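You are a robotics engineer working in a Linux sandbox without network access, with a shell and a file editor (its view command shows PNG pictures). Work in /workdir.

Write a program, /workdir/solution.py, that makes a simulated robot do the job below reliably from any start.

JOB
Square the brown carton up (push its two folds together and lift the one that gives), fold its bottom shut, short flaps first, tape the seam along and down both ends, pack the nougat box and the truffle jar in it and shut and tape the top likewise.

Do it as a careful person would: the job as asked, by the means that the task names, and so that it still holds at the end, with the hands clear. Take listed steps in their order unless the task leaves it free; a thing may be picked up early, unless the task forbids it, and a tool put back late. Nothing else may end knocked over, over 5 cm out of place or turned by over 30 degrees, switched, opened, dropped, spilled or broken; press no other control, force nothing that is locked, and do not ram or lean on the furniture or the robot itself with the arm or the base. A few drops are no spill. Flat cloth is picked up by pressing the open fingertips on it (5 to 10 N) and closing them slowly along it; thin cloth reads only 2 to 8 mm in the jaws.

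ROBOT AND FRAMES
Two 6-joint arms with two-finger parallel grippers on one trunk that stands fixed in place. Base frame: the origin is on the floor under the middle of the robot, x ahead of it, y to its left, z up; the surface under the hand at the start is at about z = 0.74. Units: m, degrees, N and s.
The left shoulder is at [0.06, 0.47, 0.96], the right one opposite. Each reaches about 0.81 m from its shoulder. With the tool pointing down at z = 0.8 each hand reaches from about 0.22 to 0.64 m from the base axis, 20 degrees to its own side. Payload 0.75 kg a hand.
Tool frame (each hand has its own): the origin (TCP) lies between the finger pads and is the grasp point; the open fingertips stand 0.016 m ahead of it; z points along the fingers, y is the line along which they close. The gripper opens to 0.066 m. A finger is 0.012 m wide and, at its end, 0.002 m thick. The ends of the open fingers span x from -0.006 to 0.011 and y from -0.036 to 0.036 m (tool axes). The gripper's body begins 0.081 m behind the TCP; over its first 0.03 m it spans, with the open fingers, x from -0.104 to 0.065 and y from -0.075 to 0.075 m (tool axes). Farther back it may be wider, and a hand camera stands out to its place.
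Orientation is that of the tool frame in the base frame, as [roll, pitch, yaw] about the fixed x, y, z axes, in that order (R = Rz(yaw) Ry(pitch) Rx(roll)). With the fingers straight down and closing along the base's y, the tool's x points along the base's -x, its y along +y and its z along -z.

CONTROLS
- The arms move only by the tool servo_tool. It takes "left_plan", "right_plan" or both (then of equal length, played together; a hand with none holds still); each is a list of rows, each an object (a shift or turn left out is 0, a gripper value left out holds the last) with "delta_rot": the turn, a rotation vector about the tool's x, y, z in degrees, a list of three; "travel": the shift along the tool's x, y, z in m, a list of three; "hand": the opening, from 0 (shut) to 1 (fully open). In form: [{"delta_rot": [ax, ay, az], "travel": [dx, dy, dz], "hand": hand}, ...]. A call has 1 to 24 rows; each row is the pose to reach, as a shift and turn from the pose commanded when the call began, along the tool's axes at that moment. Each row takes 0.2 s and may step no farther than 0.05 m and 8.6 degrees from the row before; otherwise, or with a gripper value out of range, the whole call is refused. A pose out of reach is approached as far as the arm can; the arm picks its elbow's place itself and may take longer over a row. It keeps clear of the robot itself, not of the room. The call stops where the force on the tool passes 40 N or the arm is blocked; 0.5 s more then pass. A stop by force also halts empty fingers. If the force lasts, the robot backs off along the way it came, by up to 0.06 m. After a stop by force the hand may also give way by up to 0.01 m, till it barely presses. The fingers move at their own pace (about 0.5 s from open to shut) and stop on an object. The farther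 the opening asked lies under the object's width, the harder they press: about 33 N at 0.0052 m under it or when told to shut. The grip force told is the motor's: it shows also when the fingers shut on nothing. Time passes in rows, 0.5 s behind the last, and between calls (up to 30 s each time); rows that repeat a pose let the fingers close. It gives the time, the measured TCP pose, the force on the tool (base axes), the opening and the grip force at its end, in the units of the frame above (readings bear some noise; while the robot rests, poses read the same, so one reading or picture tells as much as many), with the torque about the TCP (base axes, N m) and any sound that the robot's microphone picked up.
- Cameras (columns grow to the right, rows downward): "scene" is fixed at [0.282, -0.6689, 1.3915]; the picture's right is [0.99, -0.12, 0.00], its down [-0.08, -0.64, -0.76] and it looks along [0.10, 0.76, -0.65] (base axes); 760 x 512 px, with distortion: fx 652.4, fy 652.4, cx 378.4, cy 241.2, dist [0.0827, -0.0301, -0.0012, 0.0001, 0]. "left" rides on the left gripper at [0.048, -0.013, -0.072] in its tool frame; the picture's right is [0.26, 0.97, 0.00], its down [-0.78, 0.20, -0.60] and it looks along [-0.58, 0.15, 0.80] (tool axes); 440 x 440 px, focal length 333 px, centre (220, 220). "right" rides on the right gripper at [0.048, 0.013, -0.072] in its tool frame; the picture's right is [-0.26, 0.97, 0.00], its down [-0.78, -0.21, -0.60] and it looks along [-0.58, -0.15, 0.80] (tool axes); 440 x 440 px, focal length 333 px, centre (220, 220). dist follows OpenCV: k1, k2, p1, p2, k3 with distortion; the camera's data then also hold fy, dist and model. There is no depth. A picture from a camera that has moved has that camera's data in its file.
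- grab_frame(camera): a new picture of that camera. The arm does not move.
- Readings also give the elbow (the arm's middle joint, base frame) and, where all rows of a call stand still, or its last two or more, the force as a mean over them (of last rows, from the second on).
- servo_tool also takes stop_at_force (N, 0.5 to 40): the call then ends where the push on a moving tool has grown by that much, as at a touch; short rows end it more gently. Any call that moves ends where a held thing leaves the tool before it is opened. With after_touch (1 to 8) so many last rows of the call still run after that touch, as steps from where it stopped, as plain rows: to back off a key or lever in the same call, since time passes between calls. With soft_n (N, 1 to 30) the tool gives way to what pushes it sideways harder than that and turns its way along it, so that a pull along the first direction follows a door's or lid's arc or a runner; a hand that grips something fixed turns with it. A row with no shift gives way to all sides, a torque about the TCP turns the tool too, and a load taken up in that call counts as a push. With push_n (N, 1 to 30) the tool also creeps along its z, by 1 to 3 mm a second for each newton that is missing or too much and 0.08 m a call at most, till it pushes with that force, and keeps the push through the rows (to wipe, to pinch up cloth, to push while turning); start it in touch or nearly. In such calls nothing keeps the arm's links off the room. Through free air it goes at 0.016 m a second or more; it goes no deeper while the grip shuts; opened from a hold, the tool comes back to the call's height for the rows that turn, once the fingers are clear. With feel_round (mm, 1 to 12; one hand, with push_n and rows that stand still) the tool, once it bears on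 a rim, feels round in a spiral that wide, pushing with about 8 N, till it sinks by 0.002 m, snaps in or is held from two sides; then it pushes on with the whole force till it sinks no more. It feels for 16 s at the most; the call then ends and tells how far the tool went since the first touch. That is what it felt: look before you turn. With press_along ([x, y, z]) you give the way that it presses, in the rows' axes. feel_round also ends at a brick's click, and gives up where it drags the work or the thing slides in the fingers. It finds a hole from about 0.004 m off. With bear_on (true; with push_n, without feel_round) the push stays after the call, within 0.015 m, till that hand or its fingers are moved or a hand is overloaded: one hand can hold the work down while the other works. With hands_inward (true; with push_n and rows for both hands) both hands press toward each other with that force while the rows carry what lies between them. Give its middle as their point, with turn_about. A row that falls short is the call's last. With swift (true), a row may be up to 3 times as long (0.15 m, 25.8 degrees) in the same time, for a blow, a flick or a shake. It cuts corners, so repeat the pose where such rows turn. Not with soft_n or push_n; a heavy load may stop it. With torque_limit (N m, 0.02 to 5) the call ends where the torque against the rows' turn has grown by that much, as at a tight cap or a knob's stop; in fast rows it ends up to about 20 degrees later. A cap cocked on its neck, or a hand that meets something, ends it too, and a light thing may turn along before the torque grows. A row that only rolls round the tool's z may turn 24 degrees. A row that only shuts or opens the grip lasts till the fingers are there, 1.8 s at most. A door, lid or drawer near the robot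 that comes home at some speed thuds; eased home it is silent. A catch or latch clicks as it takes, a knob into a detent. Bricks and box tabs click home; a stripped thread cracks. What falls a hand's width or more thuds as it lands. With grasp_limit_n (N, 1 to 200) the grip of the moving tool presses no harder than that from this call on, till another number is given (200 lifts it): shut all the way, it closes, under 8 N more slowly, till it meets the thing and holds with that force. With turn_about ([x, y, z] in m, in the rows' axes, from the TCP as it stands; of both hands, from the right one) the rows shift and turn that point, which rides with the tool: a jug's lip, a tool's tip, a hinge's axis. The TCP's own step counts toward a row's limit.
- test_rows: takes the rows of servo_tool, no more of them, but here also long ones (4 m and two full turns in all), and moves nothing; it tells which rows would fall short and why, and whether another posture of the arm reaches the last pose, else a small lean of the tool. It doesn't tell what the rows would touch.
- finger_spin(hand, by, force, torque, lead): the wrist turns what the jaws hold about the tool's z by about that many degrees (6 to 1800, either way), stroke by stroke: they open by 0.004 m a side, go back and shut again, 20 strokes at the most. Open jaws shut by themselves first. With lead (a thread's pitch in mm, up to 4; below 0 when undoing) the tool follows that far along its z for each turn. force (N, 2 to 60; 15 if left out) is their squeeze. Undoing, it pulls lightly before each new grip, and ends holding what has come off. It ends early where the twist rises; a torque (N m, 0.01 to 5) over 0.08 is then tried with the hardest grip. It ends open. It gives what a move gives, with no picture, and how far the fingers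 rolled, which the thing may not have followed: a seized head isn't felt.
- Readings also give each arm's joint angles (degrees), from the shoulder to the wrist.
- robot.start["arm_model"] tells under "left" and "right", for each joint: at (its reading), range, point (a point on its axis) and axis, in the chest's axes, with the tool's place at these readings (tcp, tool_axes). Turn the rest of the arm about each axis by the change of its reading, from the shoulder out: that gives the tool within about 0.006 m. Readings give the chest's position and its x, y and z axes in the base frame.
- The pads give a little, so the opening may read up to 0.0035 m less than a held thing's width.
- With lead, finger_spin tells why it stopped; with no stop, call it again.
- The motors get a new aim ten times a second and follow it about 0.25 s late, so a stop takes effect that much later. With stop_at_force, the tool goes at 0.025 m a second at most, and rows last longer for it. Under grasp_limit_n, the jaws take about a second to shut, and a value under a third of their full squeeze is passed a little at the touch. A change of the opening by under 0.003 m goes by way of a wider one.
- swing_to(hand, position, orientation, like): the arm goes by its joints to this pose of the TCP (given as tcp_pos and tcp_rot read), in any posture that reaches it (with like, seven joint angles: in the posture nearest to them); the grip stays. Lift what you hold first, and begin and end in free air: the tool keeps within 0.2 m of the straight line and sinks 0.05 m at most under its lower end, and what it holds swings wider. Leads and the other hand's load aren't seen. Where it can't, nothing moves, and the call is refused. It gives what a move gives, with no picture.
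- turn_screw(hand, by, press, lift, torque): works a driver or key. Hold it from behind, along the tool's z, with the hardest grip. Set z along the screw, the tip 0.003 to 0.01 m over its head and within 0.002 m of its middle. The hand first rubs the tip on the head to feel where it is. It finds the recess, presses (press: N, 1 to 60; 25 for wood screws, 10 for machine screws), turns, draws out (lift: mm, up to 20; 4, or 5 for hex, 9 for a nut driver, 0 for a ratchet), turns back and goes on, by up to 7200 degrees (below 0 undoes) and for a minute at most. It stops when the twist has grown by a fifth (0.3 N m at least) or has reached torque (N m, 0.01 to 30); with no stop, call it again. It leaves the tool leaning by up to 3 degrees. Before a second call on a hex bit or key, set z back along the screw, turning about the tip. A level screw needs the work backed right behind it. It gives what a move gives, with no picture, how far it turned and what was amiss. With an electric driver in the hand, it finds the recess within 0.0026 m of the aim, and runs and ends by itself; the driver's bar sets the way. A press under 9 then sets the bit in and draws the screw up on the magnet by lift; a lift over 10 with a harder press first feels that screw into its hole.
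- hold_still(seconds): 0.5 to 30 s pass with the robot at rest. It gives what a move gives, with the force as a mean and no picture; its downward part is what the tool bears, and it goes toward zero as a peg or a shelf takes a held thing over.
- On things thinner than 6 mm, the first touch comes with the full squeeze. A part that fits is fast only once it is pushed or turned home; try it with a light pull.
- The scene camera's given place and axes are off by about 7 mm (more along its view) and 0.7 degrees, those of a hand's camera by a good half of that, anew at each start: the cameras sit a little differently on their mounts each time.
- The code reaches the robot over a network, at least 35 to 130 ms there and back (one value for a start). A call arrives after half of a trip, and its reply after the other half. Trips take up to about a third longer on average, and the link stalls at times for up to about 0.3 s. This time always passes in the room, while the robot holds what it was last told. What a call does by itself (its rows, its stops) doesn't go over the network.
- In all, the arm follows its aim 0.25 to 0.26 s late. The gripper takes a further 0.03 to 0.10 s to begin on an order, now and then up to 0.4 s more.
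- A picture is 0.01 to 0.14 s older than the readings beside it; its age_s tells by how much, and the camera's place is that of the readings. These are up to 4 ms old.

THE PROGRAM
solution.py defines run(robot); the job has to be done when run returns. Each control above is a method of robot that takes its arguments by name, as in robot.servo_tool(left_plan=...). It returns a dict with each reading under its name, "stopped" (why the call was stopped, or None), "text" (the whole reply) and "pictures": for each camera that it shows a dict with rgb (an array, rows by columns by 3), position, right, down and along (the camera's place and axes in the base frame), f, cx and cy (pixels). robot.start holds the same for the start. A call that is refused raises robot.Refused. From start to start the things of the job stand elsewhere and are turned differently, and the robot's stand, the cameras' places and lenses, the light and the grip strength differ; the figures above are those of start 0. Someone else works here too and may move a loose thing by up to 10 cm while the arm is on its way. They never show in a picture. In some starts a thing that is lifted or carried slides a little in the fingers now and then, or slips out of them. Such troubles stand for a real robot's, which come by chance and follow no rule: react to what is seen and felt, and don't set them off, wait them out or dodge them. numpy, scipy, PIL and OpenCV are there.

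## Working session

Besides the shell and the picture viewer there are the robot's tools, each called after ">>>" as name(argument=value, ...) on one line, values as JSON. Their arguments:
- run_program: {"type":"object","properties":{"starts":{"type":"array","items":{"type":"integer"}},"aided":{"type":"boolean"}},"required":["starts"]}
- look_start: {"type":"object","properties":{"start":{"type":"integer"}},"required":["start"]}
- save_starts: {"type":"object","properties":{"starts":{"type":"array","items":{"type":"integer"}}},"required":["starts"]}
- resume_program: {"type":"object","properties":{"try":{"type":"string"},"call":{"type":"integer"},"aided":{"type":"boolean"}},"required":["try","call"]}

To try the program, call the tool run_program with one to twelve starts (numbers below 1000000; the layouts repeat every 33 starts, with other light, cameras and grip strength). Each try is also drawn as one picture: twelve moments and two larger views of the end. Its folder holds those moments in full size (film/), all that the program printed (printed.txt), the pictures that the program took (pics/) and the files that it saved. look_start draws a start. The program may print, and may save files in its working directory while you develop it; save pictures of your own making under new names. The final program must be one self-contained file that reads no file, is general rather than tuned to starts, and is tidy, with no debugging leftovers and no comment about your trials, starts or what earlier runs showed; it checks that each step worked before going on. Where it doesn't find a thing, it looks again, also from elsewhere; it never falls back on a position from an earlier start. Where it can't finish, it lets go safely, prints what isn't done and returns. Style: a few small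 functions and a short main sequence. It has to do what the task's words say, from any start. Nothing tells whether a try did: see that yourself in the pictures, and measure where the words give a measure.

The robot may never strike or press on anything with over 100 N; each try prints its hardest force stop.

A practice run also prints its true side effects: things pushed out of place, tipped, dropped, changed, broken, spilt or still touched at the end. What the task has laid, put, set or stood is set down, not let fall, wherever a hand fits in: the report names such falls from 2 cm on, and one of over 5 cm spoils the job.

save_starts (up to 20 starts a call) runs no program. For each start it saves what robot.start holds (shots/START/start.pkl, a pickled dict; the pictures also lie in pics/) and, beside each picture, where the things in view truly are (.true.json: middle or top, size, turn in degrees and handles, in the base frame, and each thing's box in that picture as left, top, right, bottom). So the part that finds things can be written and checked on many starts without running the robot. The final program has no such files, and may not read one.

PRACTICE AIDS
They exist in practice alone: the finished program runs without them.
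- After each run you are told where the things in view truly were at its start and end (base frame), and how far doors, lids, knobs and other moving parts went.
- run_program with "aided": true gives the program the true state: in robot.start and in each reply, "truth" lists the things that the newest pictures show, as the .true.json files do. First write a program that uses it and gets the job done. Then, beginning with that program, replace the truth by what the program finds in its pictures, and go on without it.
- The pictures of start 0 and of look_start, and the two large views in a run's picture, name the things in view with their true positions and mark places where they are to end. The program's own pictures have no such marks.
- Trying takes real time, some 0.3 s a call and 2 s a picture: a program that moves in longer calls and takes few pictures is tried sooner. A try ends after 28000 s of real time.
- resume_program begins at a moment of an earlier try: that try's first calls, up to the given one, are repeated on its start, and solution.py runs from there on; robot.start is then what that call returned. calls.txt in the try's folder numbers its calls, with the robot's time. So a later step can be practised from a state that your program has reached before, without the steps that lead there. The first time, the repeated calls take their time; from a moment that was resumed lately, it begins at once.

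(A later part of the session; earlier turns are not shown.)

```bash
cd /workdir && df -h . | tail -1; du -sh runs; for r in 014; do sed -n '/^def run/,$p' runs/${r}_start26/solution.py; cut -c1-160 runs/${r}_start26/out.txt runs/${r}_start26/printed.txt 2>/dev/null | head -20; done; cut -c1-160 runs/013_start26/out.txt runs/013_start26/printed.txt 2>/dev/null| head -30; cut -c1-160 runs/020_start26/out.txt | head -14
```

```text
/dev/vda        252G  2.2G   79G   3% /
713M	runs
def run(robot):
    b = Bot(robot)
    try:
        restore(b, '013_start26')
        l0 = (b.read('left') @ [0, 0, .016, 1])[:3]; r0 = (b.read('right') @ [0, 0, .016, 1])[:3]
        def arc(a, F=0):
            r = np.radians(a); r1 = np.radians(17.8); d = 0.14 * (np.cos(r1) - np.cos(r)); t = np.interp(a, [18, 70], [30, 48])
            return ld(b, 'left', tip(l0 - d * .3 * Y - 0.002 * Z, rot(X, -t) @ DOWN), -F * Y), ld(b, 'right', tip(r0 + d * .7 * Y + 0.14 * (np.sin(r) - np.sin(r1)) * Z + 0.004 * Z, rot(X, t) @ DOWN), F * Y)
        a0 = 18; b.grab('scene')
        for a in (30, 45, 60, 75, 90, 100, 90, 80, 70, 60, 45, 30):
            P = [arc(x, 4 * (a > a0)) for x in np.linspace(a0, a, 6)[1:]]; a0 = a
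            b.move(left=[p[0] for p in P], right=[p[1] for p in P], v=0.05); state(b, f'cmd {a}')
            if a in (100,): b.grab('scene'); b.grab('right'); b.grab('left'); b.show('')
        b.move(left=sh(b.cmd['left'], [0, .1, .1]), right=sh(b.cmd['right'], [0, -.1, .1])); state(b)
        for i in range(2): b.keep(robot.hold_still(seconds=15), 'h'); state(b)
        b.grab('scene')
    except ValueError: pass
    finally:
        b.save()
#0 restored l p [0.4634 0.1299 0.7571] dp [21.4 32.6 -3.5] dr [ 1.  -0.3  3. ] F [-4.8, 15.9, 2.4] gap 0.0
#0 restored r p [ 0.4498 -0.2217  0.7996] dp [  7.8 -24.9 -13.7] dr [-1.3  1.1 -3.1] F [1.2, -11.6, -5.2] gap 0.0
#2 t=76 cmd 30 a=28.9 None 
#3 t=78 cmd 45 a=45.2 None 
#4 t=79 cmd 60 a=62.6 None 
#5 t=80 cmd 75 a=82.0 None 
#6 t=81 cmd 90 a=98.9 None 
#7 t=82 cmd 100 a=100.5 None 
#10  l p [0.4651 0.0884 0.7543] dp [ 9.5 12.6 -0.2] dr [-0.1 -0.1  1.5] F [-7.2, 11.8, 2.9] gap 0.0
#10  r p [ 0.448  -0.1176  0.8966] dp [  5.8 -12.1  -0.8] dr [-0.5  0.3 -1.7] F [-8.3, -11.8, 1.7] gap 0.0
#11 t=84 cmd 90 a=97.7 ([0.459, -0.027, 0.743], -94.0, 1) 
#12 t=85 cmd 80 a=89.6 ([0.458, -0.026, 0.742], -94.0, 0) 
#13 t=86 cmd 70 a=84.1 ([0.458, -0.026, 0.742], -94.0, 0) 
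#14 t=87 cmd 60 a=77.0 ([0.46, -0.023, 0.742], -94.0, 0) 
#15 t=88 cmd 45 a=53.7 ([0.463, -0.001, 0.742], -92.0, 0) 
#16 t=90 cmd 30 a=35.7 ([0.464, 0.01, 0.742], -92.0, 0) 
#17 t=91  a=35.1 ([0.466, 0.01, 0.742], -93.0, 0) 
#18 t=107  a=35.1 ([0.466, 0.01, 0.742], -93.0, 0) 
#19 t=123  a=35.1 ([0.466, 0.01, 0.742], -93.0, 0) 
dz {'left': np.float64(0.0006557109001348212), 'right': np.float64(0.0003557109001348542)}
TEST 8 0 0.002 0.0001 0.0003
STOPPED 18 stopped in row 7 (left hand): the force on the tool passed its limit at 40 N (the readings are from after the stop); the commanded pose is now the me
#19 stop l p [0.4599 0.1264 0.7576] dp [0. 0. 0.] dr [0. 0. 0.] F [-0.9, 3.0, -0.4] gap 0.0136
#19 stop r p [ 0.4586 -0.2289  0.758 ] dp [0. 0. 0.] dr [0. 0. 0.] F [3.0, -0.7, 0.9] gap 0.0
dz {'left': np.float64(0.0012830957392775295), 'right': np.float64(0.0005830957392776066)}
TEST 18 0 0.002 0.0003 0.001
14 0 2.0 [0.419, 0.025, 0.814] 0.351 [-9.7, 21.6, 3.8] [-8.9, -18.5, 1.9]
14 0.012 2.0 [0.418, 0.025, 0.814] 0.351 [-8.8, 19.9, 2.9] [-0.6, -14.3, -5.5]
14 0.024 2.0 [0.418, 0.027, 0.817] 0.35 [-8.4, 18.0, 2.5] [-0.4, -13.5, -5.8]
14 0.05 2.0 [0.418, 0.032, 0.825] 0.348 [-7.1, 19.9, 1.8] [2.1, -12.3, -5.0]
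dz {'left': np.float64(0.0008435935394490619), 'right': np.float64(0.000143593539449028)}
TEST 30 0.0005 0.005 0.0007 0.0051
14 0 2.0 [0.419, 0.027, 0.814] 0.358 [-6.5, 18.9, 3.4] [-7.2, -17.7, 5.2]
14 0.012 2.0 [0.419, 0.027, 0.814] 0.358 [-5.9, 17.7, 2.7] [1.0, -12.6, -6.4]
14 0.024 2.2 [0.419, 0.028, 0.816] 0.358 [-5.6, 17.1, 1.5] [1.4, -14.2, -6.0]
14 0.05 17.8 [0.417, 0.023, 0.814] 0.352 [-4.2, 16.3, 2.8] [0.1, -11.3, -5.6]
#0 restored l p [0.4651 0.0884 0.7544] dp [ 9.5 12.6 -0.1] dr [-0.1 -0.1  1.5] F [-6.6, 11.4, 2.7] gap 0.0
#0 restored r p [ 0.4479 -0.1177  0.8965] dp [  5.7 -12.2  -0.9] dr [-0.5  0.3 -1.7] F [-7.6, -11.9, 1.6] gap 0.0
#2 t=84 cmd (93, 10, 2) a=105.8 ([0.454, -0.032, 0.757], -94.0, 8) 
#3 t=86 cmd (90, 30, 2) a=121.0 ([0.454, -0.044, 0.792], -94.0, 24) 
#4 t=88 cmd (90, 54, 2) a=135.0 ([0.471, -0.06, 0.82], -98.0, 44) 
#5  l p [0.4804 0.0289 0.8934] dp [ 21.3  25.9 -19.1] dr [1.4 1.2 2.8] F [2.4, 7.5, -5.5] gap 0.0
#5  r p [ 0.4506 -0.1465  0.8984] dp [ 5.1 -4.8  2.2] dr [-0.3 -0.1 -1.2] F [-1.5, -7.6, 2.8] gap 0.0
#6 t=91 cmd (90, 30, 1) a=125.3 ([0.455, -0.042, 0.796], -95.0, 33) 
#7 t=93 cmd (90, 10, 0) a=103.8 ([0.458, -0.029, 0.764], -96.0, 13) 
#8 t=94 cmd (90, 0, 0) a=92.9 ([0.458, -0.026, 0.745], -96.0, 2) 
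#9 t=97  a=81.1 ([0.457, -0.026, 0.742], -95.0, 0) 
#11 t=98  a=81.1 ([0.457, -0.026, 0.742], -95.0, 0) 
```

```bash
cd /workdir && ls . part exp src tools && cat part/1_geometry.py part/2_arm.py
```

```text
.:
exp
part
pics
runs
shots
solution.py
src
start0
tools
view

exp:
an1.py
an10.py
an11.py
an12.py
an13.py
an14.py
an15.py
an16.py
an2.py
an3.py
an4.py
an5.py
an6.py
an7.py
an8.py
an9.py
e1.py
e10.py
e11.py
e12.py
e13.py
e14.py
e15.py
e16.py
e17.py
e18.py
e19.py
e2.py
e20.py
e21.py
e22.py
e23.py
e24.py
e25.py
e3.py
e4.py
e5.py
e6.py
e7.py
e8.py
e9.py
lib1.py

part:
1_geometry.py
2_arm.py
4_vision.py
5_shapes.py

src:
base0.py

tools:
cam.py
fit0.py
last.sh
mont.py
"""Square a flat carton up, tape its bottom, pack it and tape its top.

The hand cameras find every thing by fitting a solid model to its coloured outline. The flat
carton also serves to calibrate both arms. Forces come from aiming the soft joints past a contact.
Lengths are in m, angles in degrees and forces in N.
"""
from collections import namedtuple
from itertools import product

import cv2
import numpy as np
from scipy.spatial.transform import Rotation

X, Y, Z = np.eye(3)
TABLE = 0.74


class Trouble(Exception):
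    """A step did not work."""


# ---------------------------------------------------------------- geometry

def unit(v):
    return np.asarray(v, float) / np.linalg.norm(v)


def sin(degrees):
    return np.sin(np.radians(degrees))


def cos(degrees):
    return np.cos(np.radians(degrees))


def wrap(angle, period=360):
    return (angle + period / 2) % period - period / 2


def heading(v):
    return np.degrees(np.arctan2(v[1], v[0]))


def rot(axis, degrees=1):
    return cv2.Rodrigues(np.radians(degrees) * np.asarray(axis, float))[0]


def turn_of(R):
    return Rotation.from_matrix(R[:3, :3]).as_rotvec(degrees=True)


def axes(z, x):
    """The rotation with this z axis whose x axis is nearest to x."""
    y = unit(np.cross(z, x))
    return np.column_stack([np.cross(y, unit(z)), y, unit(z)])


def pose(position, R):
    T = np.eye(4)
    T[:3, :3], T[:3, 3] = R, position
    return T


def at(T, point):
    return np.asarray(point) @ T[:3, :3].T + T[:3, 3]


def moved(T, shift):
    return pose(T[:3, 3] + shift, T[:3, :3])


def about(centre, R):
    return pose(centre - R @ centre, R)


def blend(A, B, share):
    turn = turn_of(A[:3, :3].T @ B[:3, :3])
    return pose(A[:3, 3] + share * (B - A)[:3, 3], A[:3, :3] @ rot(turn, share))


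def apart(A, B):
    """Distance and angle between two poses."""
    return np.linalg.norm([(B - A)[:3, 3], turn_of(A[:3, :3].T @ B[:3, :3])], axis=1)


def between(poses, step=(0.02, 5)):
    """Poses at most one step apart along the straight pieces through these."""
    dense = [poses[0]]
    for A, B in zip(poses, poses[1:]):
        dense += [blend(A, B, s) for s in np.linspace(0, 1, 2 + int(max(apart(A, B) / step)))[1:]]
    return dense


# ---------------------------------------------------------------- arms

UPPER_ARM, FOREARM, WRIST_TO_TCP = np.array([0.06, 0, 0.3]), 0.3, 0.1997
USEFUL_RANGE = np.array([[-175, 175], [-104, 70], [18, 178], [-175, 175], [6, 126], [-175, 175]])
GIVE = np.degrees(1 / np.array([70, 250, 220, 55, 100, 15]))  # degrees per N m from outside
SAG = np.array([0, 0.131, 0.102, 0.6, 0.36, 2.5])  # degrees per N m of the arm's own weight
DRY_FRICTION = np.array([0.1, 0.278, 0.047, 0.2, 0.2, 0.19])  # degrees of lag
LOAD_FRICTION = np.array([0, 0.06, 0.092, 0, 0, 0])  # degrees of lag per N m
FINGERTIP = 0.016 * Z


class Arm:
    """One arm's kinematics, calibration and softness."""

    def __init__(self, name, side):
        self.name, self.side = name, side
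        self.shoulder = np.array([0.06, 0.47 * side, 0.96])
        self.offsets = np.zeros(6)  # true minus motor joint angles
        self.mount = np.eye(4)  # the camera in the tool frame
        self.contact = FINGERTIP  # where pushes act, in the tool frame
        self.weight, self.weight_at = 0, FINGERTIP
        self.read = self.aim = self.goal = None  # poses: by the motors, commanded, wanted
        self.push = np.zeros(3)
        self.lead, self.lag = np.zeros(6), np.zeros(6)

    def chain(self, q):
        """The tool pose, and a point and the axis of each joint."""
        frames = [rot(Z, q[0])]
        for axis, angle in zip((Y, Y, Z, Y, Z), q[1:]):
            frames.append(frames[-1] @ rot(axis, angle))
        elbow = self.shoulder + frames[1] @ UPPER_ARM
        wrist = elbow + FOREARM * frames[2][:, 2]
        points = np.array([self.shoulder, self.shoulder, elbow, wrist, wrist, wrist])
        hinges = np.array([R[:, i] for R, i in zip(frames, (2, 1, 1, 2, 1, 2))])
        return pose(wrist + WRIST_TO_TCP * frames[5][:, 2], frames[5]), points, hinges

    def joints(self, T):
        """Joint angles for a tool pose, elbow up; out of reach, those of the stretched arm."""
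        wrist = at(T, -WRIST_TO_TCP * Z) - self.shoulder
        a, b, d = np.linalg.norm(UPPER_ARM), FOREARM, np.linalg.norm(wrist)
        corners = np.array([a * a + d * d - b * b, b * b + d * d - a * a]) / [2 * a * d, 2 * b * d]
        upper, fore = np.degrees(np.arccos(np.clip(corners, -1, 1)))
        tilt = heading([wrist[2], np.hypot(*wrist[:2])])
        shoulder = tilt - upper - heading(UPPER_ARM[::-2])
        M = (rot(Z, heading(wrist)) @ rot(Y, tilt + fore)).T @ T[:3, :3]
        return np.array([heading(wrist), shoulder, tilt + fore - shoulder, heading(M[:, 2]),
                         heading([M[2, 2], np.hypot(*M[:2, 2])]), heading(M[2] * [-1, 1, 0])])

    def ease(self, poses):
        """The least room that any joint has left along a path; below 0 it cannot be followed."""
        q = np.array([self.joints(T) for T in between(poses)]) - self.offsets
        if len(q) > 1 and np.abs(np.diff(q, axis=0)).max() > 45:
            return -100
        return min((q - USEFUL_RANGE[:, 0]).min(), (USEFUL_RANGE[:, 1] - q).min())

    def tool(self):
        """Where the tool truly is."""
        return self.chain(self.joints(self.read) + self.offsets)[0]

    def rest_at(self, aim):
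        """Note that the robot now commands this pose."""
        self.aim, self.goal, self.push = aim, self.tool(), np.zeros(3)
        self.lead, self.lag = self.joints(self.goal), np.zeros(6)

    def aim_for(self, T, push):
        """The next pose to command, so that the tool comes to T and pushes with this force."""
        q = self.joints(T)
        _, points, hinges = self.chain(q)

        def torque(point, force, count=6):
            return np.cross(hinges, point - points) @ force * (np.arange(6) < count)

        elbow, wrist = points[2:4]
        own = (torque(0.3 * self.shoulder + 0.7 * elbow, -7.8 * Z, 2)
               + torque(0.4 * elbow + 0.6 * wrist, -7.4 * Z, 3)
               + torque(at(T, -0.125 * Z), -8.8 * Z) + torque(at(T, [-0.07, 0, -0.12]), -1.2 * Z))
        outer = torque(at(T, self.weight_at), -self.weight * Z) - torque(at(T, self.contact), push)
        lead = q - GIVE * outer
        self.lead, self.lag = lead, np.clip(self.lag + (lead - self.lead) / 0.1, -1, 1)
        friction = self.lag * (DRY_FRICTION + LOAD_FRICTION * np.abs(own + outer))
        return self.chain(lead - SAG * own + friction - self.offsets)[0]
```

```bash
cd /workdir && cat part/4_vision.py part/5_shapes.py
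```

```text
# ---------------------------------------------------------------- vision

BLUE, GREY, WALL, CARD, FLOOR, TAPE, YELLOW, RED, GREEN, DARK = range(10)
TINTS = [(BLUE, 0, 0), (GREY, 0.14, 0.17), (WALL, 0.19, 0.27), (CARD, 0.3, 0.39),
         (CARD, 0.35, 0.47), (FLOOR, 0.45, 0.29), (TAPE, 0.48, 0.62), (TAPE, 0.47, 0.9),
         (YELLOW, 0.2, 0.54), (YELLOW, 0.15, 0.42), (RED, 0.75, 0.17), (RED, 1.1, 0.25),
         (GREEN, 0.05, 0.8)]  # log(red / green) and log(green / blue), taken from the table's

# A block or a round post: its frame maps the cube from -1 to 1 onto it.
Part = namedtuple("Part", "frame colour round", defaults=[False])
# The model of a thing: its parts as a function of its state, and how far each number may vary.
Shape = namedtuple("Shape", "name parts spread")


def table_colour(pictures):
    """The logarithm of the table's colour: the bluest large area that these pictures show."""
    logs = np.log(np.concatenate([cv2.blur(rgb, (4, 4))[::4, ::4] for rgb in pictures]) + 4.0)
    logs = logs[logs.mean(2) > np.percentile(logs.mean(2), 75) - 0.55]
    warmth = logs[:, 0] - logs[:, 2]
    return np.median(logs[warmth < np.percentile(warmth, 10) + 0.15], axis=0)


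def colours_of(rgb, table):
    logs = np.log(cv2.GaussianBlur(rgb, (0, 0), 0.8) + 4.0) - table
    tints = np.array(TINTS)
    gaps = np.linalg.norm(-np.diff(logs)[:, :, None] - tints[:, 1:], axis=3)
    colours = tints[gaps.argmin(2), 0].astype(np.uint8)
    dim = np.where(np.isin(colours, (GREY, WALL)), -0.3, -1.0)
    colours[logs.max(2) < dim] = DARK
    return colours


class View:
    """A hand camera's picture, with the colour class of each pixel."""

    def __init__(self, arm, picture, table):
        self.arm, self.motors = arm, arm.joints(arm.read)
        self.rgb = np.float32(picture["rgb"])
        self.colours = colours_of(self.rgb, table)
        self.focal, self.centre = picture["f"], np.array([picture["cx"], picture["cy"]]) - 0.5
        self.place(arm.offsets, arm.mount)

    def place(self, offsets, mount):
        self.camera = self.arm.chain(self.motors + offsets)[0] @ mount

    def pixels(self, points):
        local = (points - self.camera[:3, 3]) @ self.camera[:3, :3]
        return self.focal * local[..., :2] / np.maximum(local[..., 2:], 0.01) + self.centre

    def rays(self, pixels):
        return (pixels - self.centre) / self.focal @ self.camera[:3, :2].T + self.camera[:3, 2]

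    def on_level(self, pixels, height):
        rays, eye = self.rays(pixels), self.camera[:3, 3]
        return eye + rays * (height - eye[2]) / np.minimum(rays[..., 2:], -0.01)

    def colour(self, pixels):
        u, v = np.moveaxis(np.rint(pixels).astype(int) + 1, -1, 0)
        framed = np.pad(self.colours, 1, constant_values=DARK)
        return framed[v.clip(0, len(framed) - 1), u.clip(0, len(framed.T) - 1)]

    def cast(self, parts, pixels):
        """Depth and colour of the nearest part behind each pixel; colour -1 where there is none."""
        depth, colour = np.full(len(pixels), np.inf), np.full(len(pixels), -1)
        for part in parts:
            inverse = np.linalg.inv(part.frame)
            eye, ray = at(inverse, self.camera[:3, 3]), self.rays(pixels) @ inverse[:3, :3].T + 1e-9
            near, far = np.sort([(-1 - eye) / ray, (1 - eye) / ray], axis=0)
            near, far = near.max(1), far.min(1)
            if part.round:
                a, b = (ray[:, :2] ** 2).sum(1), ray[:, :2] @ eye[:2]
                root = np.sqrt(np.maximum(b * b - a * (eye[:2] @ eye[:2] - 1), 0))
                near, far = np.maximum(near, (-b - root) / a), np.minimum(far, (root - b) / a)
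            hit = (0 < near) & (near < far) & (near < depth)
            depth[hit], colour[hit] = near[hit], part.colour
        return depth, colour


def rim(part, eye):
    """Points on a part's edges and the edges' directions there, in its own frame."""
    steps = np.linspace(-0.9, 0.9, 10)
    if part.round:
        ring = np.array([[cos(a), sin(a), 0] for a in range(0, 360, 10)])
        eye = at(np.linalg.inv(part.frame), eye) * [1, 1, 0]
        graze = np.degrees(np.arccos(min(1, 1 / np.linalg.norm(eye))))
        pairs = [(p + end * Z, np.cross(Z, p)) for p in ring for end in (-1, 1)]
        pairs += [(rot(Z, a) @ unit(eye) + s * Z, Z) for a in (-graze, graze) for s in steps]
    else:
        pairs = [(np.roll([s, a, b], i), np.roll(X, i))
                 for i in range(3) if np.linalg.norm(part.frame[:3, i]) > 0.004
                 for s, a, b in product(steps, (-1, 1), (-1, 1))]
    return np.array(pairs).swapaxes(0, 1)


def outline(view, parts):
    """Where the model's colour should end in a view: part, point on it, pixel, outward normal."""
    rims = [rim(part, view.camera[:3, 3]) for part in parts]
    index = np.repeat(np.arange(len(parts)), [len(r[0]) for r in rims])
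    local, along = np.concatenate(rims, axis=1)
    points = on_parts(parts, index, local)
    pixels = view.pixels(points)
    normal = (view.pixels(on_parts(parts, index, local + 0.01 * along)) - pixels)[:, ::-1] * [1, -1]
    normal /= np.linalg.norm(normal, axis=1)[:, None] + 1e-9
    own = np.array([part.colour for part in parts])[index]
    same = [view.cast(parts, pixels + step * normal)[1] == own for step in (-4, -0.3, 0.3, 4)]
    normal[same[2]] *= -1
    depth = (points - view.camera[:3, 3]) @ view.camera[:3, 2]
    seen = (depth > 0.02) & (view.cast(parts, pixels)[0] > depth - 0.003)
    keep = seen & (same[0] == same[1]) & (same[1] != same[2]) & (same[2] == same[3])
    return index[keep], local[keep], pixels[keep], normal[keep]


def on_parts(parts, index, local):
    frames = np.array([part.frame for part in parts])[index]
    return np.einsum("nij,nj->ni", frames[:, :3, :3], local) + frames[:, :3, 3]


def match(view, parts, reach):
    """The outline, each pixel moved by up to reach onto the edge that the picture shows."""
    index, local, pixels, normal = outline(view, parts)
    steps = np.arange(-reach - 4, reach + 5)
    colours = view.colour(pixels[:, None] + steps[:, None] * normal[:, None])
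    inside = colours == np.array([part.colour for part in parts])[index, None]
    outside = ~inside & (colours != DARK)
    edges = inside[:, 1:-7] & inside[:, 2:-6] & inside[:, 3:-5] & ~inside[:, 4:-4]
    edges &= outside[:, 7:-1] & outside[:, 8:]
    nearest = np.where(edges, np.abs(steps[4:-4]), np.inf).argmin(1)
    keep = edges.any(1)
    pixels = pixels + (steps[4:-4][nearest, None] - 0.5) * normal
    index, local, pixels, normal = index[keep], local[keep], pixels[keep], normal[keep]
    if keep.any():
        line = np.float32(pixels[:, None] + np.linspace(-3, 3, 13)[:, None] * normal[:, None])
        rgb = cv2.remap(view.rgb, line[..., 0], line[..., 1], cv2.INTER_LINEAR)
        rgb -= rgb[:, -1:]
        share = (rgb * rgb[:, :1]).sum(2) / ((rgb[:, :1] ** 2).sum(2) + 1)
        pixels = pixels + (share.clip(0, 1).sum(1)[:, None] - 6.5) / 2 * normal
    return index, local, pixels, normal


def misfit(view, parts, matches):
    index, local, pixels, normal = matches
    return ((view.pixels(on_parts(parts, index, local)) - pixels) * normal).sum(1)


def solve(residuals, x, noise, rounds):
    """Least squares that heeds outliers little; each unknown is expected within 1 of 0."""
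    for _ in range(rounds):
        r = residuals(x)
        slopes = np.array([(residuals(x + 1e-3 * e) - r) / 1e-3 for e in np.eye(len(x))])
        weighted = slopes / (max(noise, 2 * np.median(np.abs(np.r_[r, 0]))) ** 2 + r ** 2)
        x = x - np.linalg.solve(weighted @ slopes.T + np.eye(len(x)), weighted @ r + x)
    return x


def fit(views, shape, guess, reaches=(24, 12, 6, 3)):
    """The state near a guess in which the shape's outline lies best on the pictures' edges."""
    spread = np.array(shape.spread, float)
    free = np.diag(spread)[spread > 0]
    change = np.zeros(len(free))
    for reach in reaches:
        matches = [match(view, shape.parts(guess + change @ free), reach) for view in views]

        def residuals(trial):
            parts = shape.parts(guess + trial @ free)
            return np.concatenate([misfit(v, parts, m) for v, m in zip(views, matches)])

        change = solve(residuals, change, reach / 4, 2)
    return guess + change @ free


def agreement(views, parts):
    """How well the parts' area and that of their colours overlap in the pictures, from 0 to 1."""
    both = either = 0
    for view in views:
        grid = np.mgrid[1:len(view.colours.T):3, 1:len(view.colours):3].T
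        shown = view.colour(grid)
        hues = [part.colour for part in parts if part.colour != DARK]
        model = np.isin(view.cast(parts, grid.reshape(-1, 2))[1].reshape(shown.shape), hues)
        near = cv2.dilate(np.uint8(model), np.ones((13, 13))) > 0
        alike = np.isin(shown, hues + [TAPE] * (CARD in hues))
        both += (model & alike).sum()
        either += ((model & np.isin(shown, (BLUE, FLOOR))) | (near & alike)).sum()
    return both / (either + 3)


# ---------------------------------------------------------------- the things

LENGTH, WIDTH, FLAP, BOARD = 0.2, 0.14, 0.071, 0.003
# middle, direction along it, outward normal, half length and half height, in the carton's frame
Wall = namedtuple("Wall", "middle along out length height")


def block(T, centre, half, colour, round=False):
    return Part(T @ pose(centre, np.diag(half)), colour, round)


def walls(corner):
    """The four walls at this corner angle. The carton's x is along its seam, z to its bottom."""
    across = WIDTH / 2 * rot(Z, corner) @ X
    posts = [a * LENGTH / 2 * X + b * across for a, b in ((-1, -1), (1, -1), (1, 1), (-1, 1))]
    result = []
    for a, b, height in zip(posts, posts[1:] + posts[:1], (0.0505, 0.047) * 2):
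        along = unit(b - a)
        out = along[[1, 0, 2]] * [1, -1, 0]
        result.append(Wall((a + b + BOARD * out) / 2, along, out, (b - a) @ along / 2, height))
    return result


def carton_parts(T, corner, flaps=np.zeros(8)):
    """Walls and flaps; the flaps' angles are those of the bottom, then those of the top."""
    parts = []
    for i, wall in enumerate(walls(corner)):
        W = T @ pose(wall.middle, np.column_stack([wall.along, -wall.out, Z]))
        parts.append(block(W, 0, [wall.length, BOARD / 2, wall.height], CARD))
        for end, angle in ((1, flaps[i]), (-1, flaps[i + 4])):
            hinge = W @ pose(end * wall.height * Z, rot(X, -end * angle))
            half = [wall.length - BOARD, BOARD / 2, FLAP / 2]
            parts.append(block(hinge, end * FLAP / 2 * Z, half, CARD))
    return parts


def on_table(state, height=0):
    """The pose of a thing whose state begins with x, y and its heading."""
    return pose([state[0], state[1], TABLE + height], rot(Z, state[2]))


def flat_parts(state):
    """The flat carton; the state ends with a tilt and a rise that take up a camera's error."""
    T = on_table(state, 0.006 + state[5]) @ pose(0, rot([state[3], state[4], 0]) @ rot(X, 90))
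    return carton_parts(T, 2.4)


FLAT = Shape("flat carton", flat_parts, [0.03, 0.03, 10, 0, 0, 0])
```

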